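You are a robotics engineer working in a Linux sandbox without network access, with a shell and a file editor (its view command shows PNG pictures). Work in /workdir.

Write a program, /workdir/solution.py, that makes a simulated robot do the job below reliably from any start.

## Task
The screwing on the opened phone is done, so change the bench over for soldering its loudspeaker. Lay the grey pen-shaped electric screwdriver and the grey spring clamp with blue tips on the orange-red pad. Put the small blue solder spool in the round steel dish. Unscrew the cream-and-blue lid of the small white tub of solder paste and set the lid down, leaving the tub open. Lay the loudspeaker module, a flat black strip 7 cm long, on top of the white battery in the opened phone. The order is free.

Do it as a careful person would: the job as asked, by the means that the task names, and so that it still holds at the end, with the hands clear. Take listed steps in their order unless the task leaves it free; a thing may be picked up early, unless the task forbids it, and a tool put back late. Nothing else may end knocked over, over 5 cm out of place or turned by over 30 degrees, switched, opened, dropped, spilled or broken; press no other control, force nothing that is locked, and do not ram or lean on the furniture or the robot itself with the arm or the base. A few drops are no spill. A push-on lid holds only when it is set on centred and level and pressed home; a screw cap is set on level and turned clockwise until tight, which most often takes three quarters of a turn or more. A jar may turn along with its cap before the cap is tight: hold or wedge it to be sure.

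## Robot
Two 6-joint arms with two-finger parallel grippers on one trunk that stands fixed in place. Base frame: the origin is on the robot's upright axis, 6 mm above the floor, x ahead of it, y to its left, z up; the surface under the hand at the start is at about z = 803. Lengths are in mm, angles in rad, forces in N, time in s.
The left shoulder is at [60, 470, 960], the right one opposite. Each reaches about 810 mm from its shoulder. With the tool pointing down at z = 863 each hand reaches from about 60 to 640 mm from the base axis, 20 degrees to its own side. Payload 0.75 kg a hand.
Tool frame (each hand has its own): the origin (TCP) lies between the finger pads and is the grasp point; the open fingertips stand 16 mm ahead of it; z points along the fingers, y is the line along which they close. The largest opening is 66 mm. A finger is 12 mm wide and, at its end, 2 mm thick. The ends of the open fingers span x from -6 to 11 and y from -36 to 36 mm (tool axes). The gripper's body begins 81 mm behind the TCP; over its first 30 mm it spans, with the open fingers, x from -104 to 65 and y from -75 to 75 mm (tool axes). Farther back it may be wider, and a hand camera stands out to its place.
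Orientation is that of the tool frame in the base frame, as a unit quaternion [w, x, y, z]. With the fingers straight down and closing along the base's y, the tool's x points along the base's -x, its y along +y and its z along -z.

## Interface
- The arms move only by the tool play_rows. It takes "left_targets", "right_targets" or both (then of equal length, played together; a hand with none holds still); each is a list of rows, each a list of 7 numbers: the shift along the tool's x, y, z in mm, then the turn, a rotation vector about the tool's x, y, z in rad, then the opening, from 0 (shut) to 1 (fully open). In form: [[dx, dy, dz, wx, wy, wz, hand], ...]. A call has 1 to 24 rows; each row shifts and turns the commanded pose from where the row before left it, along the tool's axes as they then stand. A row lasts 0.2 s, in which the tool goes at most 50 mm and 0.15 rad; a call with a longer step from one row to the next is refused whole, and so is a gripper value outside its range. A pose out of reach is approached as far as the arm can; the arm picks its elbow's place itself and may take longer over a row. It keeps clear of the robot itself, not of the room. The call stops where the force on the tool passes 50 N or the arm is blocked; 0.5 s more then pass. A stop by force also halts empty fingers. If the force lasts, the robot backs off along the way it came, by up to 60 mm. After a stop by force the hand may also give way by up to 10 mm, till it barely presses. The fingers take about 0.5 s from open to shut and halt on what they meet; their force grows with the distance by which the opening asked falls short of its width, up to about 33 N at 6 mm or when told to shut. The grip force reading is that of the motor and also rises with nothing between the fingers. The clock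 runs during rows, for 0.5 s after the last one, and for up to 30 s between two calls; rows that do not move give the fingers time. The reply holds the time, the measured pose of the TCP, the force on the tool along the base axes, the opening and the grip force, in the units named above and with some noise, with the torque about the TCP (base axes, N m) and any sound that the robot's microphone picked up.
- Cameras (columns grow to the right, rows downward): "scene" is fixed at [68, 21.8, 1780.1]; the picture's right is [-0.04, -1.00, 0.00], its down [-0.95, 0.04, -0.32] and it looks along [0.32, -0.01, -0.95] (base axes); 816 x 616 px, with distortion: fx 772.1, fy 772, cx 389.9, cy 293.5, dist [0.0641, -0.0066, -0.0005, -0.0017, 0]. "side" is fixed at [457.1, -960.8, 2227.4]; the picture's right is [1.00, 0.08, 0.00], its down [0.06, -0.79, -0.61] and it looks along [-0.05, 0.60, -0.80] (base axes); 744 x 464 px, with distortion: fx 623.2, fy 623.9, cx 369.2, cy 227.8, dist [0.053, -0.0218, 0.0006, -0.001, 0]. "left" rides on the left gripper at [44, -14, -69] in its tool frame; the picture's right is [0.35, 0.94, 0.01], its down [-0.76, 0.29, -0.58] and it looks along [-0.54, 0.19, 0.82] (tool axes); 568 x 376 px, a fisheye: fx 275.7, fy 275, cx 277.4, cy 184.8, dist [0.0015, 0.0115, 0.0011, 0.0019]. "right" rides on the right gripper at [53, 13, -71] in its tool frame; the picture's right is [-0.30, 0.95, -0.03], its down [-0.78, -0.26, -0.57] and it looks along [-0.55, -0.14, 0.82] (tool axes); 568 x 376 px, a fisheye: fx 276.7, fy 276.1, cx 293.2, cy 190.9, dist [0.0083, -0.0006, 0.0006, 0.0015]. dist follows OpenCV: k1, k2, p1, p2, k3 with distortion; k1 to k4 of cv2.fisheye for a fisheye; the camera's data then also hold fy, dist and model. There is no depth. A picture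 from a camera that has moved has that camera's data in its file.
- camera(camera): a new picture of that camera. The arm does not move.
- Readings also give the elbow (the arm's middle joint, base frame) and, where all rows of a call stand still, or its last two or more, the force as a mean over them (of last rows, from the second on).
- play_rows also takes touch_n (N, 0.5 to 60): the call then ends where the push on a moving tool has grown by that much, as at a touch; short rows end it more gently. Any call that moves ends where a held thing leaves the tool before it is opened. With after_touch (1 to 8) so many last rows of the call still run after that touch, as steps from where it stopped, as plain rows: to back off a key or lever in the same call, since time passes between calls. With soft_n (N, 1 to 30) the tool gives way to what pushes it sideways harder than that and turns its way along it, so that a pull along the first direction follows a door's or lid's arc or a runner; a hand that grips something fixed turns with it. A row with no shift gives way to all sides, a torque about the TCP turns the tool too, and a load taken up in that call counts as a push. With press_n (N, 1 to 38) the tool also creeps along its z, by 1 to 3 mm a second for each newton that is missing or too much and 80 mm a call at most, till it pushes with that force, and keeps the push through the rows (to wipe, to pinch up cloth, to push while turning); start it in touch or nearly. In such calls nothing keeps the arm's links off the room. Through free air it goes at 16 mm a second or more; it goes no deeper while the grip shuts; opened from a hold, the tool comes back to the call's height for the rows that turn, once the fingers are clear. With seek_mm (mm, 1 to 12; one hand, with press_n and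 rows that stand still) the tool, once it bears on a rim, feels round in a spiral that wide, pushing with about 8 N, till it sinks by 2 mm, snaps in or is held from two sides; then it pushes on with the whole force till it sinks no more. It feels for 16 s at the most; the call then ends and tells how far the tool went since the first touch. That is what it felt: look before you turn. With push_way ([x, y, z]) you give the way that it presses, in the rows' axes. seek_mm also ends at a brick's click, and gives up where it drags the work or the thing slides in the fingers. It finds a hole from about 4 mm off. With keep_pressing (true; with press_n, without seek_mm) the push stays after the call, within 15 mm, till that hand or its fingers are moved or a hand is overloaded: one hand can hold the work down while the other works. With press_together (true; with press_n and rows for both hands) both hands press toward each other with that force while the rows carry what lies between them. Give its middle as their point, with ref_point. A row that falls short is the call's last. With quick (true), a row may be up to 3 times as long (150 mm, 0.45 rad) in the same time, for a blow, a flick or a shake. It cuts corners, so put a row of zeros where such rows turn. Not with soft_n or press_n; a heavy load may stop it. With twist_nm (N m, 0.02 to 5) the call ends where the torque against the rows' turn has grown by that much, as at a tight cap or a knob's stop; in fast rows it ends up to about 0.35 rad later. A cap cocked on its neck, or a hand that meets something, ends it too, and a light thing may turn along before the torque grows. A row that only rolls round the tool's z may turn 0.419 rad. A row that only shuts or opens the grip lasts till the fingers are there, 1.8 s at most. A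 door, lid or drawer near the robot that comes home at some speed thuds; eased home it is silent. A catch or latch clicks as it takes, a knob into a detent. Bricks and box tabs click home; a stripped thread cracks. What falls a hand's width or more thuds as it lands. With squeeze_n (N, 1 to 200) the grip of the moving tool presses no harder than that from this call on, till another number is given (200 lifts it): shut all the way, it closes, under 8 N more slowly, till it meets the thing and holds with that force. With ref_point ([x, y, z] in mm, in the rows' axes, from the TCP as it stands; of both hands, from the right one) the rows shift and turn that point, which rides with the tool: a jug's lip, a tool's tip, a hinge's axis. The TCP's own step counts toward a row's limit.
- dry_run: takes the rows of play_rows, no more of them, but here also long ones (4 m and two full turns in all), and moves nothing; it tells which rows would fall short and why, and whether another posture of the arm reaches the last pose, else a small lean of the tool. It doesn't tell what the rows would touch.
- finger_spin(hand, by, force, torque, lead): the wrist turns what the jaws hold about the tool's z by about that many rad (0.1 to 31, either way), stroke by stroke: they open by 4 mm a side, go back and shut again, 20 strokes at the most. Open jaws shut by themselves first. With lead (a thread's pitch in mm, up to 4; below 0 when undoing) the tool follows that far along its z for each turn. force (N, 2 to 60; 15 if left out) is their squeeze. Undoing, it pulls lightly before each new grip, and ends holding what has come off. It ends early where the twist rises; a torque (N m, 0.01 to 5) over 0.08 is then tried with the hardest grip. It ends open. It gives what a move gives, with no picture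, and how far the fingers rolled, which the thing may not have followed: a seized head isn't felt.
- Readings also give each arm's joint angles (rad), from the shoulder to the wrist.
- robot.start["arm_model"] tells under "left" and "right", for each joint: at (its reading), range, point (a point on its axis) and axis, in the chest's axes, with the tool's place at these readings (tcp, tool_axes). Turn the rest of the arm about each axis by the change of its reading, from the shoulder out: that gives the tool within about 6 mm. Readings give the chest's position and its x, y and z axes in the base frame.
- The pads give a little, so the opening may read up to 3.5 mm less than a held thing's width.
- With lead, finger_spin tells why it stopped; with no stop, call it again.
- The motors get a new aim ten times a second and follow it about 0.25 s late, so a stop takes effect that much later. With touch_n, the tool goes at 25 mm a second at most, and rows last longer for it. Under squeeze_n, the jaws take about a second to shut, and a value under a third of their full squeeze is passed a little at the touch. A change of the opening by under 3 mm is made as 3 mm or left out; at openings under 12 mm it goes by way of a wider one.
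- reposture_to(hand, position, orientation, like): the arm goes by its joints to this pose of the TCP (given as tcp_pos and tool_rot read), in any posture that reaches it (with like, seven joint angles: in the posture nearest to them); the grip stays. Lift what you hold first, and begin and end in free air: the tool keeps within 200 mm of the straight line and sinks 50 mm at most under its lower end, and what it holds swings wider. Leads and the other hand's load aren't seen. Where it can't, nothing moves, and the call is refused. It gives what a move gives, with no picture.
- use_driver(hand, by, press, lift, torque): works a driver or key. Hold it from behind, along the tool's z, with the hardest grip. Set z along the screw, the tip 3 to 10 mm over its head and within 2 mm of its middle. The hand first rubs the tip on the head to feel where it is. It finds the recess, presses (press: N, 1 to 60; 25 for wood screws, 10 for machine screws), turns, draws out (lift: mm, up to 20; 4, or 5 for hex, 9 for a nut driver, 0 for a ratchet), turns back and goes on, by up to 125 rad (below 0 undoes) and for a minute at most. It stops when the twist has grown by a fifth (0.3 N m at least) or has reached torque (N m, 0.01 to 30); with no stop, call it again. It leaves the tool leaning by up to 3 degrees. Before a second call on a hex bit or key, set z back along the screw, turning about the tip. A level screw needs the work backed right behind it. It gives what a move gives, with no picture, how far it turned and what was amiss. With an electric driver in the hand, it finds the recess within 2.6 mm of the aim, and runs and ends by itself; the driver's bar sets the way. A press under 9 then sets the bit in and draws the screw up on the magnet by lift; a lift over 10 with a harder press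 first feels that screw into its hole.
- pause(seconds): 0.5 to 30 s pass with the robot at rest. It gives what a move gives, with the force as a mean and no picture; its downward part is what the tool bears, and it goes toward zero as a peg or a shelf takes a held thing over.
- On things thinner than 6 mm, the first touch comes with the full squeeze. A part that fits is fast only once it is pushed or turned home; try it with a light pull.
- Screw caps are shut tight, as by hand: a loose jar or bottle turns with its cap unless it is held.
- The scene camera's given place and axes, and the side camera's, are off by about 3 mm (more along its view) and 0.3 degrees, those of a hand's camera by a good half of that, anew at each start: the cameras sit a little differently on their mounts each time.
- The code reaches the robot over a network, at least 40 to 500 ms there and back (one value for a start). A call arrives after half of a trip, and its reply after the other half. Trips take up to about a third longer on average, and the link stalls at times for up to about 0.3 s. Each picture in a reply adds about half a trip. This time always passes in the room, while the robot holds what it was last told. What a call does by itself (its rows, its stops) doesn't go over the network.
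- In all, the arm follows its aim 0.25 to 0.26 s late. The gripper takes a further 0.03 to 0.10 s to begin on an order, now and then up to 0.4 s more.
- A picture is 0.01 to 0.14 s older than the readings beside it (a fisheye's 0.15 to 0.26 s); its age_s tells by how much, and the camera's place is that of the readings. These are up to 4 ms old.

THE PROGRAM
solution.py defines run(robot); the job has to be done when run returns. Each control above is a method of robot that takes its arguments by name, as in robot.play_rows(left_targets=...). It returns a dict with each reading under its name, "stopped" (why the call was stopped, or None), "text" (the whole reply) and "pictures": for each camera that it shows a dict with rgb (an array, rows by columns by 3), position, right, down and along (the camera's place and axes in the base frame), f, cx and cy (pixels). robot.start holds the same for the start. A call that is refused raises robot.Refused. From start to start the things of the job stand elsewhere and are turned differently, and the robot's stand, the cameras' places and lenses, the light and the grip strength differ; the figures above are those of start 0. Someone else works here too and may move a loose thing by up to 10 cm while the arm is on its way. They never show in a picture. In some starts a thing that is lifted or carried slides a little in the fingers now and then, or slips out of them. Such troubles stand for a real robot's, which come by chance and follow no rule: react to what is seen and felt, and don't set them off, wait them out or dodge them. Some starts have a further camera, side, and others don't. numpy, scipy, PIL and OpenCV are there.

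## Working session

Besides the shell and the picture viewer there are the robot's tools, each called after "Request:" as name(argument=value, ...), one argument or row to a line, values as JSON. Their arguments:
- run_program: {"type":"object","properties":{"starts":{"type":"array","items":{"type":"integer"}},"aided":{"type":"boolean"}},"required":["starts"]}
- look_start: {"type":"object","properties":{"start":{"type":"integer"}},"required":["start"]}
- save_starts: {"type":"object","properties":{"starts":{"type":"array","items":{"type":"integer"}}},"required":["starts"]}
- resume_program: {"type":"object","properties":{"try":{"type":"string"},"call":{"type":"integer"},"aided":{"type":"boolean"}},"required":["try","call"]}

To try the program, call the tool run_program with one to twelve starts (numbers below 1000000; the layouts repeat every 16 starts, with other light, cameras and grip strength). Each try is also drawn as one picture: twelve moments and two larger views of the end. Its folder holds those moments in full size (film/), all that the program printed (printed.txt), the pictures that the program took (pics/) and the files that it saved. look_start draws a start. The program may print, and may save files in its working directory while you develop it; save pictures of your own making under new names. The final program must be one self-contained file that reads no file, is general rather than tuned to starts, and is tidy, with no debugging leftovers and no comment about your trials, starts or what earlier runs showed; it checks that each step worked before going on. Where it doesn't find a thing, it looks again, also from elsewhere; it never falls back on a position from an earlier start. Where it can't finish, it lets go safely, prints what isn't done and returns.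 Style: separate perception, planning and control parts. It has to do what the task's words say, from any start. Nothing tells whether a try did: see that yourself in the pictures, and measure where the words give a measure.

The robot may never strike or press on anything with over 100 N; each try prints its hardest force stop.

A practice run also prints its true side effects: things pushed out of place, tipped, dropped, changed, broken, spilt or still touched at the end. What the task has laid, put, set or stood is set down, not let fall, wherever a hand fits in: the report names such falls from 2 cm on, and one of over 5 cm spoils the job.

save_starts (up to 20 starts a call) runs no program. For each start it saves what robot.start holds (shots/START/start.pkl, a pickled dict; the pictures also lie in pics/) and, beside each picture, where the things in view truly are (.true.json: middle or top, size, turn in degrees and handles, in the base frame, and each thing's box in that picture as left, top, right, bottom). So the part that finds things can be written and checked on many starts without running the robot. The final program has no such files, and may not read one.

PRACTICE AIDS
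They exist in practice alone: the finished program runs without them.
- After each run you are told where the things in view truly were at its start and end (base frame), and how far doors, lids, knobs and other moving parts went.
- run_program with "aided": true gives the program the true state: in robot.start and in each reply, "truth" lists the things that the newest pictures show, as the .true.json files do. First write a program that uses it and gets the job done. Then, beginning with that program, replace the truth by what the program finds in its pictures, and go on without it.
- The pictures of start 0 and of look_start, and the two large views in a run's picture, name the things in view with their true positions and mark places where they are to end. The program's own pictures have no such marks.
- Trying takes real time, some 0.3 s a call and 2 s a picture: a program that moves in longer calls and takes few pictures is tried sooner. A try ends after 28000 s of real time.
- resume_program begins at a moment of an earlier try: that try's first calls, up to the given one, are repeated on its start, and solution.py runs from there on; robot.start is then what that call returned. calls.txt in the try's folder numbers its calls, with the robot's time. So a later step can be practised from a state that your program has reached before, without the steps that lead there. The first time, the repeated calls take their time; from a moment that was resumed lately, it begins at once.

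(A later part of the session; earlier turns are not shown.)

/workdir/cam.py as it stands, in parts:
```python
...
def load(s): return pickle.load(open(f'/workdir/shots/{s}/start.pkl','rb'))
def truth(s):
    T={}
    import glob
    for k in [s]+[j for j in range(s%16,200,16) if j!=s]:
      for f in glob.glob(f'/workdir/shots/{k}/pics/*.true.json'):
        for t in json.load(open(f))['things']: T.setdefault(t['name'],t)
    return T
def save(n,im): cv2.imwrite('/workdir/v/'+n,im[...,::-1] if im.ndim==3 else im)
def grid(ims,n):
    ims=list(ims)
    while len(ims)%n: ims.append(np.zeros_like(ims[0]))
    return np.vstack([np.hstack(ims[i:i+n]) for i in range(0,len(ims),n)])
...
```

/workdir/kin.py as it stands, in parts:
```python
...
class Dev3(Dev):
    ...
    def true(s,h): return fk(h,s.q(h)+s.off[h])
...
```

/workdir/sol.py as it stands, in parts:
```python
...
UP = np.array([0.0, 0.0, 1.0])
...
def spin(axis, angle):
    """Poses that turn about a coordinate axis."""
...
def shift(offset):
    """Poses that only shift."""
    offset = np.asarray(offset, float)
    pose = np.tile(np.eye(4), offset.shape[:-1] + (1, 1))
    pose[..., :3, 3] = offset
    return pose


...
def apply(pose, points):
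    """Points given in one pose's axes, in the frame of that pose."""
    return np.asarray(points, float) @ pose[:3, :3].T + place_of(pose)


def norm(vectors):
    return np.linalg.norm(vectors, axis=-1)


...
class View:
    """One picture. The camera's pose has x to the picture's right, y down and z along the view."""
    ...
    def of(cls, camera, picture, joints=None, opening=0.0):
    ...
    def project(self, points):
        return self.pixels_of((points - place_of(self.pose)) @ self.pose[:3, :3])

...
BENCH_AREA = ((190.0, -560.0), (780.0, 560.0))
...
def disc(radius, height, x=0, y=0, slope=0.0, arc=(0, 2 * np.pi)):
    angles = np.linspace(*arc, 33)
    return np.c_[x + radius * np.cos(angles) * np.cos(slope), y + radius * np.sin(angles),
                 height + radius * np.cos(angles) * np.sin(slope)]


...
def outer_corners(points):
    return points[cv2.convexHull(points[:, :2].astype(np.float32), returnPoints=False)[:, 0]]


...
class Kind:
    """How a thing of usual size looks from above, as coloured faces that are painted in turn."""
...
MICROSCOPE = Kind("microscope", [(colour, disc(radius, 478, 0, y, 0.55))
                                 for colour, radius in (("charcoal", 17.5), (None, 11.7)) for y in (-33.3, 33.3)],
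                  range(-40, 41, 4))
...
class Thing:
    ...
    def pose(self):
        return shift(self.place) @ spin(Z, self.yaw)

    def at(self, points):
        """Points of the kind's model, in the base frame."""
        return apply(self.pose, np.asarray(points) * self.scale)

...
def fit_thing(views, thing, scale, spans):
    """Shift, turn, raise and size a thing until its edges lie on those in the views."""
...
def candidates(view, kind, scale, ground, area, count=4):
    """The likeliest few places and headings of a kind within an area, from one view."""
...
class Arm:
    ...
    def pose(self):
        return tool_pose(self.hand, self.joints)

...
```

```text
truly, at the end (base frame, mm): electric screwdriver middle [487.0, 0.0, 759.0], turned -140.0 degrees; heat pad middle [488.0, 6.0, 749.0], turned -93.0 degrees; solder spool middle [310.0, 315.0, 752.0], turned 129.0 degrees; parts dish top [315.0, 322.0, 737.0], turned -78.0 degrees; solder paste tub middle [332.0, 224.0, 743.0], turned -82.0 degrees; loudspeaker module middle [308.0, 26.0, 745.0], turned 100.0 degrees; phone battery middle [309.0, 27.0, 742.0], turned -89.0 degrees; spring clamp middle [453.0, 21.0, 756.0], turned -130.0 degrees; 9 V battery middle [405.0, -507.0, 758.0], turned -65.0 degrees; spray trigger middle [280.0, -371.0, 745.0], turned to -0.0 degrees (shut 0.0, open 22.0); pliers arm middle [382.0, -428.0, 739.0], turned to -0.0 degrees (shut 0.0, open 28.0); orange pliers middle [378.0, -418.0, 738.0], turned -8.0 degrees; button middle [380.0, -653.0, 786.0], slid to -0.0 (shut 0.0, open 1.0); alcohol sprayer middle [296.0, -331.0, 750.0], turned -1.0 degrees; parts dish middle [315.0, 322.0, 744.0], turned -78.0 degrees; logic board middle [298.0, -637.0, 736.0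], turned -60.0 degrees
truly, parts that move: focus knob turns from -150 (shut) to 150 (open) degrees: -0 at the start, -0 to -0 on the way, -0 at the end; microscope head slides from -19 (shut) to 19 (open) mm: -0 at the start, -0 to -0 on the way, -0 at the end; tighten button slides from 0 (shut) to 1 (open) mm: -0 at the start, -0 to -0 on the way, -0 at the end; loosen button slides from 0 (shut) to 1 (open) mm: -0 at the start, -0 to -0 on the way, -0 at the end; screwdriver bit turns from 0 (shut) to 360 (open) degrees: 0 at the start, 0 to 0 on the way, 0 at the end; pliers arm turns from 0 (shut) to 28 (open) degrees: -0 at the start, -0 to -0 on the way, -0 at the end; spray trigger turns from 0 (shut) to 22 (open) degrees: -0 at the start, -0 to -0 on the way, -0 at the end; button slides from 0 (shut) to 1 (open) mm: -0 at the start, -0 to -0 on the way, -0 at the end
Trying to lay the loudspeaker on the battery: the loudspeaker slipped out of the fingers.
The bench is changed over.

start 143: the program ran to its end; ended at 599 s after 195 calls; force stops 0; side effects: none; picture: runs/046_start143/film.png
truly, at the start (base frame, mm): electric screwdriver middle [337.0, -93.0, 757.0], turned -81.0 degrees; heat pad middle [458.0, -22.0, 763.0], turned -88.0 degrees; solder spool middle [268.0, 174.0, 761.0], turned -86.0 degrees; parts dish top [290.0, 304.0, 750.0], turned -96.0 degrees; solder paste tub middle [259.0, 95.0, 757.0], turned -70.0 degrees; loudspeaker module middle [302.0, 73.0, 750.0], turned 2.0 degrees; phone battery middle [279.0, -14.0, 756.0], turned -84.0 degrees; spring clamp middle [275.0, -225.0, 754.0], turned -3.0 degrees; red test probe middle [329.0, 68.0, 954.0], turned 98.0 degrees; flat screwdriver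 middle [380.0, 292.0, 773.0], turned -85.0 degrees; focus knob middle [446.0, 117.0, 1071.0], turned to -0.0 degrees (shut -150.0, open 150.0); microscope head middle [369.0, 78.0, 1071.0], slid to -0.0 (shut -19.0, open 19.0); sprung jaw middle [381.0, 246.0, 761.0], slid to -0.0 (shut 0.0, open 15.0); board holder middle [408.0, 245.0, 758.0], turned -1.0 degrees; blank card middle [374.0, 274.0, 749.0], turned -88.0 degrees; red jumper lead middle [434.0, 329.0, 755.0]
truly, at the end (base frame, mm): electric screwdriver middle [454.0, -20.0, 773.0], turned -140.0 degrees; heat pad middle [458.0, -22.0, 763.0], turned -88.0 degrees; solder spool middle [300.0, 300.0, 764.0], turned -99.0 degrees; parts dish top [291.0, 303.0, 750.0], turned -95.0 degrees; solder paste tub middle [250.0, 95.0, 757.0], turned -71.0 degrees; loudspeaker module middle [275.0, -13.0, 759.0], turned 104.0 degrees; phone battery middle [279.0, -15.0, 756.0], turned -84.0 degrees; spring clamp middle [480.0, -56.0, 769.0], turned -130.0 degrees; spray trigger middle [281.0, -416.0, 760.0], turned to -0.0 degrees (shut 0.0, open 22.0); 9 V battery middle [413.0, -535.0, 772.0], turned -68.0 degrees; pliers arm middle [388.0, -464.0, 752.0], turned to 0.0 degrees (shut 0.0, open 28.0); alcohol sprayer middle [294.0, -375.0, 764.0], turned 4.0 degrees; orange pliers middle [383.0, -455.0, 752.0], turned -3.0 degrees; large USB connector middle [449.0, -436.0, 752.0], turned -11.0 degrees; white cable middle [391.0, -342.0, 756.0]; button middle [406.0, -690.0, 801.0], slid to -0.0 (shut 0.0, open 1.0)
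truly, parts that move: focus knob turns from -150 (shut) to 150 (open) degrees: -0 at the start, -0 to -0 on the way, -0 at the end; microscope head slides from -19 (shut) to 19 (open) mm: -0 at the start, -0 to -0 on the way, -0 at the end; sprung jaw slides from 0 (shut) to 15 (open) mm: -0 at the start, -0 to -0 on the way, -0 at the end; loosen button slides from 0 (shut) to 1 (open) mm: -0 at the start, -0 to -0 on the way, -0 at the end; tighten button slides from 0 (shut) to 1 (open) mm: -0 at the start, -0 to -0 on the way, -0 at the end; screwdriver bit turns from 0 (shut) to 360 (open) degrees: 0 at the start, 0 to 0 on the way, 0 at the end; spray trigger turns from 0 (shut) to 22 (open) degrees: -0 at the start, -0 to -0 on the way, -0 at the end; pliers arm turns from 0 (shut) to 28 (open) degrees: 0 at the start, 0 to 0 on the way, 0 at the end
The bench is changed over.

start 144: the program ran to its end; ended at 555 s after 188 calls; force stops 0; side effects: none; picture: runs/046_start144/film.png
truly, at the start (base frame, mm): electric screwdriver middle [413.0, -95.0, 812.0], turned -80.0 degrees; heat pad middle [545.0, -15.0, 819.0], turned -87.0 degrees; solder spool middle [339.0, 233.0, 816.0], turned -147.0 degrees; parts dish top [338.0, 329.0, 805.0], turned -74.0 degrees; solder paste tub middle [358.0, 116.0, 812.0], turned -82.0 degrees; loudspeaker module middle [373.0, 86.0, 805.0], turned 3.0 degrees; phone battery middle [349.0, -10.0, 810.0], turned -84.0 degrees; spring clamp middle [348.0, -240.0, 810.0], turned -2.0 degrees; loosen button middle [416.0, -108.0, 822.0], slid to -0.0 (shut 0.0, open 1.0); tighten button middle [414.0, -91.0, 822.0], slid to -0.0 (shut 0.0, open 1.0); lint-free wipe middle [361.0, -182.0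, 806.0], its own corners [[315.0, -151.0, 803.0], [323.0, -223.0, 803.0], [408.0, -212.0, 803.0], [400.0, -145.0, 803.0]], 100% lying open; heat-shrink sleeve middle [492.0, -108.0, 824.0], turned -126.0 degrees; small USB connector middle [430.0, -226.0, 806.0], turned 113.0 degrees; clamp arm middle [358.0, -252.0, 810.0], turned to -0.0 degrees (shut 0.0, open 26.0); padded envelope middle [356.0, -43.0, 804.0], turned -99.0 degrees; red flex middle [465.0, -243.0, 803.0], turned -87.0 degrees
truly, at the end (base frame, mm): electric screwdriver middle [550.0, -22.0, 829.0], turned -130.0 degrees; heat pad middle [547.0, -16.0, 819.0], turned -87.0 degrees; solder spool middle [347.0, 317.0, 821.0], turned -145.0 degrees; parts dish top [342.0, 325.0, 805.0], turned -75.0 degrees; solder paste tub middle [359.0, 138.0, 812.0], turned -82.0 degrees; loudspeaker module middle [346.0, -6.0, 815.0], turned 89.0 degrees; phone battery middle [347.0, -10.0, 810.0], turned -84.0 degrees; spring clamp middle [512.0, -5.0, 827.0], turned -131.0 degrees; spray trigger middle [358.0, -449.0, 815.0], turned to -0.0 degrees (shut 0.0, open 22.0); alcohol sprayer middle [372.0, -403.0, 820.0], turned 4.0 degrees; long driver bit middle [332.0, -347.0, 805.0], turned -34.0 degrees; parts dish middle [342.0, 325.0, 813.0], turned -75.0 degrees; cotton bud middle [353.0, -336.0, 805.0], turned -25.0 degrees; pliers arm middle [476.0, -500.0, 807.0], turned to -0.0 degrees (shut 0.0, open 28.0); orange pliers middle [470.0, -489.0, 807.0], turned -2.0 degrees; thin rubber ring middle [321.0, -279.0, 804.0], turned -87.0 degrees
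truly, parts that move: loosen button slides from 0 (shut) to 1 (open) mm: -0 at the start, -0 to -0 on the way, -0 at the end; tighten button slides from 0 (shut) to 1 (open) mm: -0 at the start, -0 to -0 on the way, -0 at the end; clamp arm turns from 0 (shut) to 26 (open) degrees: -0 at the start, -0 to -0 on the way, -0 at the end; spray trigger turns from 0 (shut) to 22 (open) degrees: -0 at the start, -0 to -0 on the way, -0 at the end; pliers arm turns from 0 (shut) to 28 (open) degrees: -0 at the start, -0 to -0 on the way, -0 at the end; sprung jaw slides from 0 (shut) to 15 (open) mm: -0 at the start, -0 to -0 on the way, -0 at the end; screwdriver bit turns from 0 (shut) to 360 (open) degrees: -0 at the start, -0 to -0 on the way, -0 at the end; tweezers leg turns from 0 (shut) to 4 (open) degrees: -0 at the start, -0 to -0 on the way, -0 at the end
The bench is changed over.

start 145: the program ran to its end; ended at 525 s after 181 calls; force stops 0; side effects: none; picture: runs/046_start145/film.png
truly, at the start (base frame, mm): electric screwdriver middle [338.0, -78.0, 783.0], turned -85.0 degrees; heat pad middle [472.0, -12.0, 789.0], turned -93.0 degrees; solder spool middle [302.0, 230.0, 787.0], turned 52.0 degrees; parts dish top [318.0, 340.0, 776.0], turned -105.0 degrees; solder paste tub middle [305.0, 172.0, 783.0], turned -96.0 degrees; loudspeaker module middle [315.0, 100.0, 776.0], turned -3.0 degrees; phone battery middle [283.0, 10.0, 781.0], turned -90.0 degrees; spring clamp middle [263.0, -216.0, 780.0], turned -3.0 degrees; red test probe middle [343.0, 93.0, 990.0], turned 101.0 degrees; microscope head middle [386.0, 99.0, 1114.0], slid to -0.0 (shut -20.0, open 20.0); focus knob middle [470.0, 135.0, 1114.0],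 turned to -0.0 degrees (shut -150.0, open 150.0); tighten button middle [339.0, -74.0, 793.0], slid to -0.0 (shut 0.0, open 1.0); loosen button middle [340.0, -90.0, 793.0], slid to -0.0 (shut 0.0, open 1.0); heat-shrink sleeve middle [413.0, -97.0, 795.0], turned -132.0 degrees; screwdriver bit middle [331.0, 5.0, 784.0], turned to 0.0 degrees (shut 0.0, open 360.0); tub lid middle [305.0, 172.0, 793.0], turned -96.0 degrees
truly, at the end (base frame, mm): electric screwdriver middle [470.0, -7.0, 799.0], turned -140.0 degrees; heat pad middle [472.0, -12.0, 789.0], turned -93.0 degrees; solder spool middle [310.0, 338.0, 791.0], turned 88.0 degrees; parts dish top [319.0, 338.0, 776.0], turned -106.0 degrees; solder paste tub middle [306.0, 171.0, 783.0], turned -96.0 degrees; loudspeaker module middle [281.0, 10.0, 785.0], turned 89.0 degrees; phone battery middle [283.0, 10.0, 781.0], turned -90.0 degrees; spring clamp middle [488.0, -46.0, 796.0], turned 40.0 degrees; 9 V battery middle [376.0, -554.0, 799.0], turned -93.0 degrees; pliers arm middle [363.0, -472.0, 778.0], turned to 0.0 degrees (shut 0.0, open 28.0); spray trigger middle [252.0, -412.0, 784.0], turned to -0.0 degrees (shut 0.0, open 22.0); orange pliers middle [358.0, -461.0, 778.0], turned -7.0 degrees; alcohol sprayer middle [268.0, -369.0, 788.0], turned 0.0 degrees; parts dish middle [319.0, 338.0, 784.0], turned -106.0 degrees; large USB connector middle [437.0, -430.0, 778.0], turned -21.0 degrees; cotton bud middle [240.0, -339.0, 776.0], turned -70.0 degrees
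truly, parts that move: microscope head slides from -20 (shut) to 20 (open) mm: -0 at the start, -0 to -0 on the way, -0 at the end; focus knob turns from -150 (shut) to 150 (open) degrees: -0 at the start, -0 to -0 on the way, -0 at the end; tighten button slides from 0 (shut) to 1 (open) mm: -0 at the start, -0 to -0 on the way, -0 at the end; loosen button slides from 0 (shut) to 1 (open) mm: -0 at the start, -0 to -0 on the way, -0 at the end; screwdriver bit turns from 0 (shut) to 360 (open) degrees: 0 at the start, 0 to 0 on the way, 0 at the end; pliers arm turns from 0 (shut) to 28 (open) degrees: 0 at the start, 0 to 0 on the way, 0 at the end; spray trigger turns from 0 (shut) to 22 (open) degrees: -0 at the start, -0 to -0 on the way, -0 at the end; sprung jaw slides from 0 (shut) to 15 (open) mm: -0 at the start, -0 to -0 on the way, -0 at the end
The bench is changed over.

start 146: the program ran to its end; ended at 512 s after 181 calls; force stops 0; side effects: none; picture: runs/046_start146/film.png
truly, at the start (base frame, mm): electric screwdriver middle [372.0, -131.0, 749.0], turned -79.0 degrees; heat pad middle [492.0, -55.0, 755.0], turned -87.0 degrees; solder spool middle [315.0, 94.0, 753.0], turned 77.0 degrees; parts dish top [301.0, 259.0, 742.0], turned -79.0 degrees; solder paste tub middle [301.0, 140.0, 749.0], turned -81.0 degrees; loudspeaker module middle [332.0, 34.0, 742.0], turned 3.0 degrees; phone battery middle [312.0, -53.0, 747.0], turned -83.0 degrees; spring clamp middle [315.0, -264.0, 746.0], turned -1.0 degrees; red test probe middle [360.0, 31.0, 946.0], turned 113.0 degrees; tub lid middle [301.0, 140.0, 759.0], turned -81.0 degrees; microscope head middle [400.0, 41.0, 1064.0], slid to -0.0 (shut -19.0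, open 19.0); plastic washer middle [355.0, 131.0, 742.0], turned -75.0 degrees; small circuit board middle [361.0, 78.0, 741.0], turned -15.0 degrees; hex bolt middle [386.0, 150.0, 746.0], turned -79.0 degrees; wire offcut middle [360.0, 156.0, 741.0], turned -131.0 degrees; plastic block middle [411.0, 153.0, 744.0], turned -87.0 degrees
truly, at the end (base frame, mm): electric screwdriver middle [488.0, -59.0, 765.0], turned -130.0 degrees; heat pad middle [492.0, -55.0, 755.0], turned -87.0 degrees; solder spool middle [290.0, 252.0, 757.0], turned 106.0 degrees; parts dish top [296.0, 257.0, 742.0], turned -78.0 degrees; solder paste tub middle [295.0, 137.0, 749.0], turned -81.0 degrees; loudspeaker module middle [318.0, -52.0, 751.0], turned -48.0 degrees; phone battery middle [313.0, -55.0, 747.0], turned -83.0 degrees; spring clamp middle [520.0, -77.0, 761.0], turned 49.0 degrees; spray trigger middle [327.0, -455.0, 751.0], turned to -0.0 degrees (shut 0.0, open 22.0); alcohol sprayer middle [339.0, -413.0, 756.0], turned 5.0 degrees; long driver bit middle [301.0, -362.0, 742.0], turned -33.0 degrees; orange pliers middle [430.0, -491.0, 744.0], turned -1.0 degrees; pliers arm middle [436.0, -500.0, 745.0], turned to -0.0 degrees (shut 0.0, open 28.0); cotton bud middle [321.0, -352.0, 742.0], turned -24.0 degrees; white cable middle [429.0, -384.0, 746.0]; 9 V battery middle [470.0, -580.0, 764.0], turned -93.0 degrees
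truly, parts that move: microscope head slides from -19 (shut) to 19 (open) mm: -0 at the start, -0 to -0 on the way, -0 at the end; tighten button slides from 0 (shut) to 1 (open) mm: -0 at the start, -0 to -0 on the way, -0 at the end; loosen button slides from 0 (shut) to 1 (open) mm: -0 at the start, -0 to -0 on the way, -0 at the end; screwdriver bit turns from 0 (shut) to 360 (open) degrees: 0 at the start, 0 to 0 on the way, -0 at the end; tweezers leg turns from 0 (shut) to 4 (open) degrees: -0 at the start, -0 to -0 on the way, -0 at the end; spray trigger turns from 0 (shut) to 22 (open) degrees: -0 at the start, -0 to -0 on the way, -0 at the end; pliers arm turns from 0 (shut) to 28 (open) degrees: -0 at the start, -0 to -0 on the way, -0 at the end; sprung jaw slides from 0 (shut) to 14 (open) mm: -0 at the start, -0 to -0 on the way, -0 at the end
The bench is changed over.

start 147: the program ran to its end; ended at 528 s after 195 calls; force stops 0; side effects: solder spool tipped; picture: runs/046_start147/film.png
truly, at the start (base frame, mm): electric screwdriver middle [367.0, -111.0, 824.0], turned -84.0 degrees; heat pad middle [504.0, -40.0, 830.0], turned -92.0 degrees; solder spool middle [321.0, 208.0, 828.0], turned 47.0 degrees; parts dish top [314.0, 340.0, 816.0], turned -79.0 degrees; solder paste tub middle [316.0, 132.0, 823.0], turned -100.0 degrees; loudspeaker module middle [339.0, 73.0, 816.0], turned -2.0 degrees; phone battery middle [308.0, -22.0, 822.0], turned -88.0 degrees; spring clamp middle [296.0, -256.0, 820.0], turned -10.0 degrees; red test probe middle [368.0, 66.0, 1039.0], turned 102.0 degrees; tighten button middle [368.0, -108.0, 834.0], slid to -0.0 (shut 0.0, open 1.0); loosen button middle [369.0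, -125.0, 834.0], slid to -0.0 (shut 0.0, open 1.0); flat screwdriver middle [438.0, 308.0, 841.0], turned -88.0 degrees; hex bolt middle [408.0, 194.0, 821.0], turned -84.0 degrees; wire offcut middle [380.0, 203.0, 815.0], turned -136.0 degrees; plastic washer middle [373.0, 176.0, 816.0], turned 101.0 degrees; tub lid middle [316.0, 132.0, 834.0], turned -100.0 degrees
truly, at the end (base frame, mm): electric screwdriver middle [512.0, -52.0, 840.0], turned -131.0 degrees; heat pad middle [505.0, -40.0, 830.0], turned -92.0 degrees; solder spool middle [335.0, 291.0, 831.0], turned 94.0 degrees; parts dish top [314.0, 341.0, 816.0], turned -79.0 degrees; solder paste tub middle [317.0, 130.0, 823.0], turned -100.0 degrees; loudspeaker module middle [303.0, -19.0, 826.0], turned 86.0 degrees; phone battery middle [306.0, -21.0, 822.0], turned -88.0 degrees; spring clamp middle [469.0, -27.0, 838.0], turned -131.0 degrees; spray trigger middle [287.0, -461.0, 826.0], turned to -0.0 degrees (shut 0.0, open 22.0); alcohol sprayer middle [304.0, -417.0, 831.0], turned 0.0 degrees; orange pliers middle [396.0, -510.0, 819.0], turned -6.0 degrees; pliers arm middle [401.0, -521.0, 819.0], turned to -0.0 degrees (shut 0.0, open 28.0); long driver bit middle [268.0, -358.0, 816.0], turned -38.0 degrees; parts dish middle [314.0, 341.0, 825.0], turned -79.0 degrees; cotton bud middle [290.0, -348.0, 816.0], turned -29.0 degrees; 9 V battery middle [418.0, -602.0, 840.0], turned -94.0 degrees
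truly, parts that move: tighten button slides from 0 (shut) to 1 (open) mm: -0 at the start, -0 to -0 on the way, -0 at the end; loosen button slides from 0 (shut) to 1 (open) mm: -0 at the start, -0 to -0 on the way, -0 at the end; screwdriver bit turns from 0 (shut) to 360 (open) degrees: -0 at the start, -0 to -0 on the way, -0 at the end; spray trigger turns from 0 (shut) to 22 (open) degrees: -0 at the start, -0 to -0 on the way, -0 at the end; pliers arm turns from 0 (shut) to 28 (open) degrees: -0 at the start, -0 to -0 on the way, -0 at the end; sprung jaw slides from 0 (shut) to 16 (open) mm: -0 at the start, -0 to -0 on the way, -0 at the end; clamp arm turns from 0 (shut) to 26 (open) degrees: -0 at the start, -0 to -0 on the way, -0 at the end; tweezers leg turns from 0 (shut) to 4 (open) degrees: -0 at the start, -0 to -0 on the way, -0 at the end
Trying to put the solder spool in the dish: stopped in row 11 (left hand): the held thing left the tool; the commanded pose is now the measured one.
Trying to put the solder spool in the dish: no hand has room to move the spool.
Trying to put the solder spool in the dish: no hand has room to move the spool.
Trying to lay the loudspeaker on the battery: stopped in row 5 (left hand): the held thing left the tool; the commanded pose is now the measured one.
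Trying to put the solder spool in the dish: no hand has room to move the spool.
Trying to put the solder spool in the dish: no hand has room to move the spool.
Trying to put the solder spool in the dish: no hand has room to move the spool.
Not done: put the solder spool in the dish.
```

```bash
cd /workdir; ls runs/046_start140/pics; cat runs/046_start140/pics/000_scene.json
```

```text
000_left.json
000_left.png
000_right.json
000_right.png
000_scene.json
000_scene.png
000_side.json
000_side.png
004_scene.json
004_scene.png
{"position": [604.3, 283.9, 2142.0], "right": [-0.7986, 0.6019, 0.0], "down": [0.5639, 0.7482, -0.3495], "along": [-0.2104, -0.2791, -0.9369], "f": 851.0, "cx": 398.5, "cy": 322.5, "fy": 851.4, "dist": [0.0132, -0.0062, -0.0009, 0.0001, 0], "model": "radial", "age_s": 0.029}
```

```bash
cd /workdir && python3 -c "
import cv2,glob
f=sorted(glob.glob('runs/046_start140/pics/*_scene.png'))[-1]
cv2.imwrite('v/p.jpg',cv2.imread(f))"; cat src/b_views.py; grep -n "def rough_height" -A32 src/c_calibration.py; grep -n "BENCH_AREA" src/[abc]*.py
```

```text
# =============================================================================
# Perception: pictures and their geometry
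# =============================================================================

# Corners of one finger in tool axes, with y counted outward from its pad.
FINGER_CORNERS = np.array([(7.8, 0.5, 16), (-2.1, 0.5, 16), (7.8, 2.3, 16), (-2.1, 2.3, 16),
                           (20.5, 7.1, -45), (-24.7, 7.1, -45), (20.5, 27.8, -45), (-24.7, 27.8, -45),
                           (20.5, 7.1, -70), (-24.7, 7.1, -70)])
# Stretches of its outline as the hand's camera sees it: two corners, and shares of the way between them.
FINGER_OUTLINE = ((6, 2, 0.45, 0.95), (0, 1, 0.25, 0.75), (1, 5, 0.05, 0.55))
FISHEYE_FIELD = 1.02


def finger_corners(opening):
    return [(FINGER_CORNERS + [0, opening / 2, 0]) * [1, side, 1] for side in (1, -1)]


@dataclass(eq=False)
class View:
    """One picture. The camera's pose has x to the picture's right, y down and z along the view."""
    camera: str
    rgb: np.ndarray
    lens: dict
    given: np.ndarray  # the camera's pose as it was reported
    pose: np.ndarray  # and as it is best known
    valid: np.ndarray  # 1 where the picture shows the bench and nothing in front of it
    joints: np.ndarray = None  # as read, if the camera rides on a hand
    opening: float = 0.0

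    @classmethod
    def of(cls, camera, picture, joints=None, opening=0.0):
        pose = shift(picture["position"])
        left, _, right = np.linalg.svd(np.transpose([picture[axis] for axis in ("right", "down", "along")]))
        pose[:3, :3] = left @ right
        lens = {"fisheye": picture.get("model") == "fisheye",
                "focal": np.array([picture["f"], picture.get("fy", picture["f"])]),
                "centre": np.array([picture["cx"], picture["cy"]]),
                "dist": np.r_[picture.get("dist", []), np.zeros(5)][:5]}
        rgb = np.ascontiguousarray(picture["rgb"], np.uint8)
        off_axis = norm((np.indices(rgb.shape[1::-1]).T - lens["centre"]) / lens["focal"])
        valid = np.ascontiguousarray(off_axis < (FISHEYE_FIELD if lens["fisheye"] else np.inf), np.uint8)
        return cls(camera, rgb, lens, pose, pose, valid, joints, opening)

    def pixels_of(self, local):
        """Pixels of points given in the camera's axes."""
        k1, k2, k3, k4, k5 = self.lens["dist"]
        if self.lens["fisheye"]:
            across = np.hypot(local[..., X], local[..., Y]) + 1e-9
            angle = np.arctan2(across, local[..., Z])
            square = np.minimum(angle**2, 1.5)
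            bent = angle * (1 + square * (k1 + square * (k2 + square * (k3 + square * k4))))
            plane = local[..., :2] * (bent / across)[..., None]
        else:
            x, y = np.moveaxis(local[..., :2] / np.maximum(local[..., Z:], 1), -1, 0)
            square = np.minimum(x * x + y * y, 2)
            gain = 1 + square * (k1 + square * (k2 + square * k5))
            plane = np.stack([x * gain + 2 * k3 * x * y + k4 * (square + 2 * x * x),
                              y * gain + 2 * k4 * x * y + k3 * (square + 2 * y * y)], -1)
        return plane * self.lens["focal"] + self.lens["centre"]

    def project(self, points):
        return self.pixels_of((points - place_of(self.pose)) @ self.pose[:3, :3])

    def pixel_size(self, point):
        return norm(point - place_of(self.pose)) / self.lens["focal"][0]

    def hide(self, corners):
        """Mask what a convex body covers, given by its corners in the camera's axes."""
        edges = np.linspace(corners[:, None], corners[None], 7).reshape(-1, 3)
        hull = cv2.convexHull(np.clip(self.pixels_of(edges), -3000, 3000).astype(np.int32))
        cv2.fillConvexPoly(self.valid, hull, 0)
        cv2.polylines(self.valid, [hull], True, 0, 12 if self.lens["fisheye"] else 3)

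    def without(self, outline):
        """The same view with a flat polygon masked, given by its corners in the base frame."""
        view = replace(self, valid=self.valid.copy())
        view.shades = self.shades
        ring = np.linspace(outline, np.roll(outline, -1, 0), 30, axis=1).reshape(-1, 3)
        cv2.fillPoly(view.valid, [np.clip(self.project(ring), -3000, 3000).astype(np.int32)], 0)
        return view

    def hide_balls(self, centres, radii):
        for pixel, radius in zip(self.project(centres), radii / self.pixel_size(centres)):
            cv2.circle(self.valid, np.clip(pixel, -3000, 3000).astype(int), int(radius) + 2, 0, -1)

    def blur_for(self, grid):
        """The blur, in pixels, that keeps a level grid's samples from missing anything."""
        return 0.4 * norm(grid[0, 1] - grid[0, 0]) / self.pixel_size(grid[::8, ::8]).min()

    @cached_property
    def shades(self):
        """Lightness, redness and blueness as logarithms, without the camera's colour cast."""
        red, green, blue = np.moveaxis(np.log(blurred(self.rgb, 0.6) + 8), -1, 0)
        shades = np.stack([(red + green + blue) / 3, red - green, blue - green], -1)
        pale = shades[(shades[..., 0] > 4.9) & (self.rgb.max(-1) < 252) & (norm(shades[..., 1:]) < 0.25)]
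        if len(pale) > 200:
            shades[..., 1:] -= np.median(pale[pale[:, 0] >= np.median(pale[:, 0]), 1:], 0)
        return shades


def blurred(image, width):
    return cv2.GaussianBlur(image.astype(np.float32), (0, 0), width)


def sample(image, pixels):
    """An image's values at an array of pixels; zero outside it."""
    if not pixels.size:
        return np.zeros(pixels.shape[:-1] + image.shape[2:], image.dtype)
    grid = pixels.astype(np.float32).reshape(-1, pixels.shape[-2], 2)
    return cv2.remap(image, grid, None, cv2.INTER_LINEAR).reshape(pixels.shape[:-1] + image.shape[2:])


def level_grid(low, high, height, cell):
    """Points of a level rectangle, indexed by x and then y."""
    xs, ys = np.meshgrid(np.arange(low[X], high[X], cell), np.arange(low[Y], high[Y], cell), indexing="ij")
    return np.stack([xs, ys, np.full_like(xs, height)], -1)
285:def rough_height(fixed, moving):
286-    """The level at which the hands' views agree best with a fixed view."""
287-    def agreement(view, height):
288-        rows = match_views(view, fixed, landmarks_of(view, height), height, 2, 26)
289-        if len(rows) < 5:
290-            return 0, 0
291-        points = np.float32([apply(view.pose, rows[:, 1:4])[:, :2], apply(fixed.pose, rows[:, 4:7])[:, :2]])
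292-        fit, inliers = cv2.estimateAffinePartial2D(*points, ransacReprojThreshold=6)
293-        near, far = view.pose[Z, 3] - height, fixed.pose[Z, 3] - height
294-        ratio = norm(fit[:, 0])
295-        return inliers.sum(), height + (1 - ratio) / (1 / near - ratio / far)
296-
297-    votes = np.array([agreement(view, height) for view in moving for height in range(680, 860, 30)])
298-    if votes[:, 0].max() < 12:
299-        raise Trouble("the hands' cameras and the scene camera show nothing in common")
300-    return np.average(votes[:, 1], weights=votes[:, 0]**2) - USUAL_RELIEF
src/c_calibration.py:5:BENCH_AREA = ((190.0, -560.0), (780.0, 560.0))
src/c_calibration.py:25:    grid = level_grid(*BENCH_AREA, height, 3.0)
```

View /workdir/v/p.jpg

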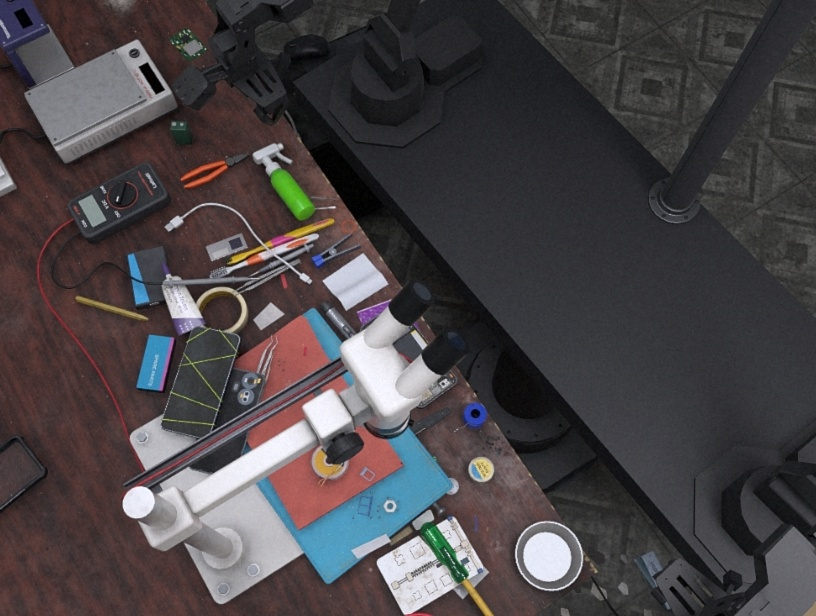

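```bash
cd /workdir && export OMP_NUM_THREADS=1 OPENBLAS_NUM_THREADS=1 && cat cam.py | head -40; ls shots | wc -l; ls runs/*/pics/004_scene.png | wc -l; python3 - <<'E'
import cam,json,glob
for s in range(16):
    T={}
    for f in glob.glob(f'shots/{s}/pics/*.true.json')+glob.glob(f'shots/{s}/*.true.json'):
        d=json.load(open(f)); d=d['things'] if isinstance(d,dict) else d
        for t in d: T[t['name']]=t
    print(s,T['microscope head'].get('centre'),T['microscope head'].get('size'),T['heat pad'].get('centre'),T['heat pad'].get('yaw'),T['heat pad'].get('size'))
E
```

```text
import numpy as np, cv2, pickle, json
class Cam:
    def __init__(s,p):
        s.rgb=p.get('rgb'); s.pos=np.array(p['position'],float)
        R=np.array([p['right'],p['down'],p['along']],float)
        u,_,vt=np.linalg.svd(R); s.R=u@vt
        s.fx=p['f'];s.fy=p.get('fy',p['f']);s.cx=p['cx'];s.cy=p['cy'];s.d=np.array(p.get('dist',[0]*5),float);s.fish=p.get('model')=='fisheye'
    def project(s,P):
        Q=(np.asarray(P,float)-s.pos)@s.R.T
        x,y,z=Q[...,0],Q[...,1],Q[...,2]
        d=s.d
        if s.fish:
            r=np.hypot(x,y)+1e-9; t=np.arctan2(r,z); t2=t*t
            k=t*(1+t2*(d[0]+t2*(d[1]+t2*(d[2]+t2*d[3]))))/r
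            a,b=x*k,y*k
        else:
            x=x/z;y=y/z;r2=x*x+y*y;k=1+r2*(d[0]+r2*(d[1]+r2*d[4]))
            a=x*k+2*d[2]*x*y+d[3]*(r2+2*x*x); b=y*k+d[2]*(r2+2*y*y)+2*d[3]*x*y
        return np.stack([s.fx*a+s.cx,s.fy*b+s.cy],-1)
    def ortho(s,z,x0,x1,y0,y1,res=1.0):
        xs=np.arange(x1,x0,-res);ys=np.arange(y1,y0,-res)
        X,Y=np.meshgrid(xs,ys,indexing='ij')
        uv=s.project(np.stack([X,Y,np.full_like(X,z,dtype=float)],-1)).astype(np.float32)
        return cv2.remap(s.rgb,uv[...,0],uv[...,1],cv2.INTER_CUBIC)
def load(s): return pickle.load(open(f'/workdir/shots/{s}/start.pkl','rb'))
def truth(s):
    T={}
    import glob
    for k in [s]+[j for j in range(s%16,200,16) if j!=s]:
      for f in glob.glob(f'/workdir/shots/{k}/pics/*.true.json'):
        for t in json.load(open(f))['things']: T.setdefault(t['name'],t)
    return T
def save(n,im): cv2.imwrite('/workdir/v/'+n,im[...,::-1] if im.ndim==3 else im)
def grid(ims,n):
    ims=list(ims)
    while len(ims)%n: ims.append(np.zeros_like(ims[0]))
    return np.vstack([np.hstack(ims[i:i+n]) for i in range(0,len(ims),n)])
def bench(s):
    T=truth(s)
    sc=(T['red test probe']['centre'][2]-T['solder paste tub']['foot_top_z'][0])/224.
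40
151
0 [446.0, 92.0, 1156.0] None [545.0, -15.0, 819.0] -87.0 [297.0, 186.0, 12.0]
1 [386.0, 99.0, 1114.0] None [472.0, -12.0, 789.0] -93.0 [287.0, 179.0, 12.0]
2 [400.0, 41.0, 1064.0] None [492.0, -55.0, 755.0] -87.0 [272.0, 170.0, 11.0]Traceback (most recent call last):
  File "<stdin>", line 7, in <module>
KeyError: 'microscope head'
```

```bash
cd /workdir && export OMP_NUM_THREADS=1 OPENBLAS_NUM_THREADS=1 && cat > t65.py <<'E'
# first scene views of all runs (one per start) + saved starts, with true microscope place
import glob,json,cv2,numpy as np,cam,sol,pickle
def views():
    seen={}
    for f in sorted(glob.glob('runs/*/pics/004_scene.png')):
        seen[int(f.split('start')[1].split('/')[0])]=f
    for f in glob.glob('shots/*/pics/*scene.png'):
        seen.setdefault(int(f.split('/')[1]),f)
    for s,f in sorted(seen.items()):
        p=json.load(open(f[:-3]+'json'));p['rgb']=cv2.imread(f)[...,::-1].copy()
        T=cam.truth(s%16);h=T['solder paste tub']['foot_top_z'][0]
        yield s,sol.View.of('scene',p),h,T
if __name__=='__main__':
    out=[]
    for s,v,h,T in views():
        sc=h/807;c=[sol.fit_thing([v],t,sc,(2,.7)) for t in sol.candidates(v,sol.MICROSCOPE,sc,h,sol.BENCH_AREA)]
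        b=max(c,key=lambda t:t.score,default=None)
        yaw=np.radians(T['heat pad']['yaw']+90);P=sol.shift(T['heat pad']['centre'])@sol.spin(2,yaw)
        o=sol.apply(np.linalg.inv(P),b.place)[:2]/(T['heat pad']['size'][0]/297) if b else [0,0]
        ray=sol.apply(P,np.array([-160,110,460.])*sc)-v.pose[:3,3]
        out.append([s,b.score if b else 0,*o,*(ray[:2]/-ray[2])])
    out=np.array(out);np.set_printoptions(suppress=True,precision=2)
    print(len(out),np.median(out,0),out[out[:,1]>.3].std(0));print(out[np.argsort(out[:,1])[:12]]);print(out[:,4:].min(0),out[:,4:].max(0))
E
timeout 550 python3 t65.py
```

```text
148 [  73.5     0.78 -156.63  111.36    0.45    0.1 ] [42.51  0.11  3.17  3.06  0.25  0.21]
[[ 140.      0.3  -151.49  112.23   -0.27   -0.28]
 [  77.      0.5  -161.59  116.47   -0.34    0.35]
 [ 133.      0.51 -158.69  108.82   -0.11    0.22]
 [  64.      0.52 -155.21  113.66   -0.15    0.35]
 [   5.      0.52 -155.64  119.51   -0.14    0.24]
 [ 106.      0.54 -156.99  108.09    0.1     0.61]
 [ 128.      0.55 -154.48  109.2    -0.1    -0.  ]
 [  62.      0.55 -158.13  113.14    0.25   -0.  ]
 [  28.      0.56 -157.47  115.75    0.11    0.35]
 [ 137.      0.57 -155.94  113.08    0.04    0.23]
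 [ 108.      0.57 -160.84  111.      0.12    0.32]
 [  86.      0.57 -156.62  115.61    0.04    0.26]]
[-0.34 -0.46] [0.77 0.61]
```

```bash
cd /workdir && export OMP_NUM_THREADS=1 OPENBLAS_NUM_THREADS=1 && cat > t66.py <<'E'
import t65,cv2,numpy as np,cam,sol,sys
from sol import *
def look(ray,cup=33,tube=80,rt=16):
    def shadow(*rings):
        pts=np.vstack(rings);level=pts[:,Z].mean()
        return outer_corners(pts+np.outer(level-pts[:,Z],ray/ray[Z]))
    def ring(r,d,y): return disc(r,478-d*np.cos(.55),d*np.sin(.55),y,.55)
    return Kind("microscope",[f for y in(-33.3,33.3) for f in (("white",shadow(ring(rt,cup,y),ring(rt,tube,y))),("charcoal",shadow(ring(17.5,0,y),ring(17.5,cup,y))),(None,ring(11.7,0,y)))],range(-40,41,4))
if __name__=='__main__':
  ims=[]
  for s,v,h,T in t65.views():
    if s not in (140,77,133,106,62,130,132,134): continue
    sc=h/807;b=max([fit_thing([v],t,sc,(2,.7)) for t in candidates(v,MICROSCOPE,sc,h,BENCH_AREA)],key=lambda t:t.score)
    ray=b.at(460*UP)-v.pose[:3,3];K=look(ray@b.pose[:3,:3])
    im=cv2.resize(v.rgb,None,fx=2,fy=2,interpolation=cv2.INTER_CUBIC)
    for c,o in K.faces: cv2.polylines(im,[(v.project(b.at(o))*2+.5).astype(np.int32)],True,(0,255,0),1)
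    x,y=(v.project(b.at([25,0,440]))*2).astype(int)
    ims.append(np.pad(im,((200,200),(200,200),(0,0)))[y+20:y+380,x+20:x+380])
  cam.save('p.jpg',cam.grid(ims,4))
E
python3 t66.py
```

```text
(no output)
```

View /workdir/v/p.jpg

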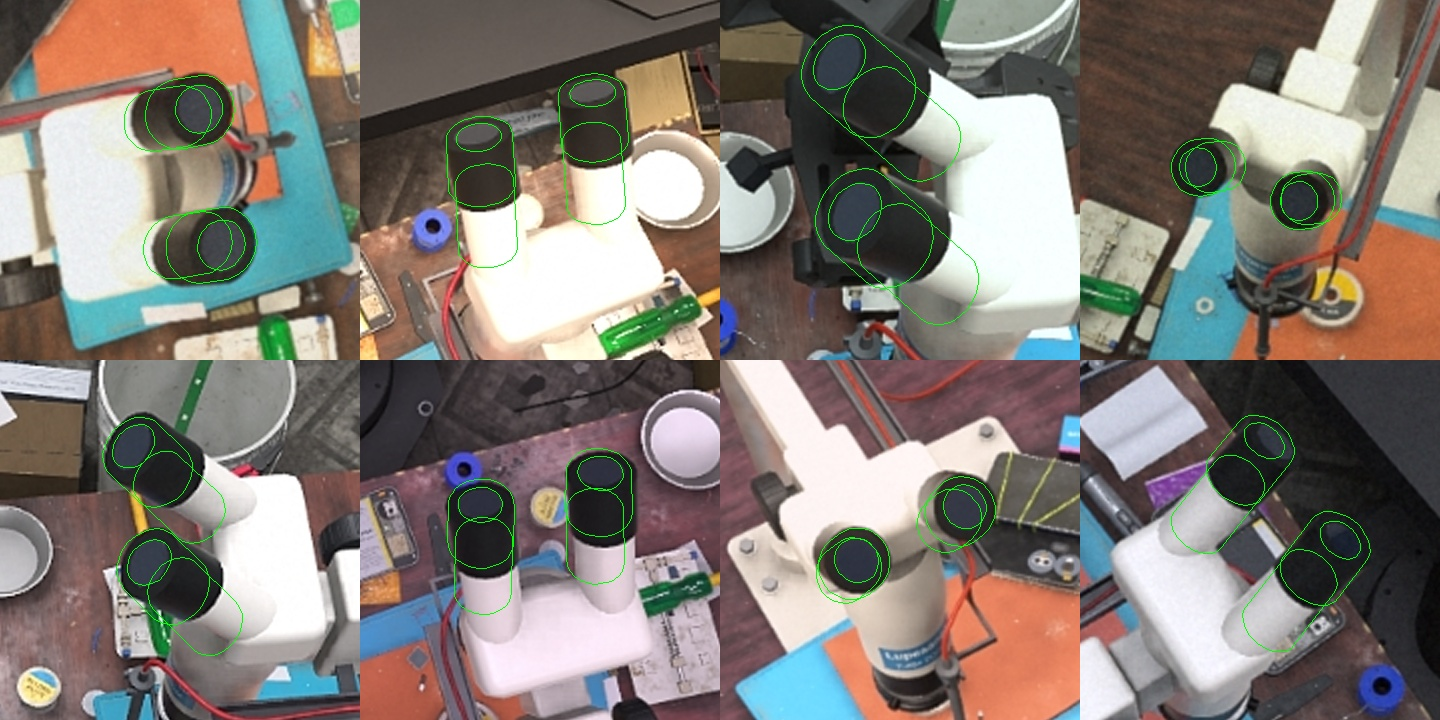

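```bash
cd /workdir && export OMP_NUM_THREADS=1 OPENBLAS_NUM_THREADS=1 && cat > t67.py <<'E'
import t65,numpy as np,sys
from sol import *
np.set_printoptions(suppress=True,precision=2,linewidth=160)
V=list(t65.views())
for sl,r1,r2,dz in eval(sys.argv[1]):
    K=Kind("m",[(c,disc(r,478+d*np.cos(sl),-d*np.sin(sl),y,sl)) for c,r,d in(("charcoal",r1,0),(None,r2,dz)) for y in(-33.3,33.3)],range(-40,41,4))
    out=[]
    for s,v,h,T in V:
        sc=h/807;c=[fit_thing([v],t,sc,(2,.7)) for t in candidates(v,K,sc,h,BENCH_AREA)]
        P=shift(T['heat pad']['centre'])@spin(2,np.radians(T['heat pad']['yaw']+90))
        o=[apply(np.linalg.inv(P),b.place)[:2]/(T['heat pad']['size'][0]/297)-[-156.6,111.4] for b in c]
        tr=max([(b.score,*e) for b,e in zip(c,o) if norm(e)<15],default=(0,0,0))
        out.append([s,*tr,max([b.score for b,e in zip(c,o) if norm(e)>=15],default=0)])
    out=np.array(out);w=out[np.argsort(out[:,1])[:5]]
    print((sl,r1,r2,dz),'median',np.median(out[:,1:4],0),'sd',out[:,2:4].std(0),'worst',w[:,0],w[:,1],w[:,4],'max false',np.sort(out[:,4])[-3:],flush=True)
E
(timeout 560 python3 t67.py "[(.55,17.5,11.7,0),(.66,17.5,11.7,0),(.72,17.5,11.7,0)]" > v/a.txt &  timeout 560 python3 t67.py "[(.785,17.5,11.7,0),(.72,17.5,11.7,1),(.72,17.5,12.2,.5)]" > v/b.txt; wait); cat v/a.txt v/b.txt
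```

```text
(0.55, 17.5, 11.7, 0) median [ 0.78 -0.03 -0.04] sd [3.19 3.05] worst [140.  77. 133.  64.   5.] [0.3  0.5  0.51 0.52 0.52] [0.29 0.28 0.31 0.3  0.28] max false [0.52 0.53 0.55]
(0.66, 17.5, 11.7, 0) median [ 0.76 -0.24 -0.08] sd [3.2  3.02] worst [140. 133.  62. 106.   5.] [0.43 0.55 0.6  0.6  0.6 ] [0.31 0.31 0.24 0.29 0.39] max false [0.51 0.51 0.53]
(0.72, 17.5, 11.7, 0) median [ 0.75 -0.63 -0.15] sd [3.21 3.  ] worst [140.  93. 133. 106.  50.] [0.51 0.54 0.55 0.6  0.61] [0.28 0.32 0.29 0.31 0.4 ] max false [0.5  0.51 0.53]
(0.785, 17.5, 11.7, 0) median [ 0.74 -0.74 -0.24] sd [3.17 2.97] worst [ 79. 140. 133. 105.  50.] [0.5  0.55 0.57 0.58 0.59] [0.37 0.26 0.32 0.11 0.39] max false [0.5  0.51 0.51]
(0.72, 17.5, 11.7, 1) median [ 0.74 -0.19 -0.13] sd [3.16 2.96] worst [140. 142.  79.  93.  50.] [0.5  0.53 0.54 0.55 0.6 ] [0.33 0.35 0.42 0.35 0.4 ] max false [0.51 0.52 0.52]
(0.72, 17.5, 12.2, 0.5) median [ 0.75 -0.15 -0.05] sd [3.22 3.01] worst [140. 133.  62.   5. 136.] [0.5  0.57 0.61 0.62 0.62] [0.32 0.31 0.23 0.37 0.24] max false [0.5  0.5  0.51]
```

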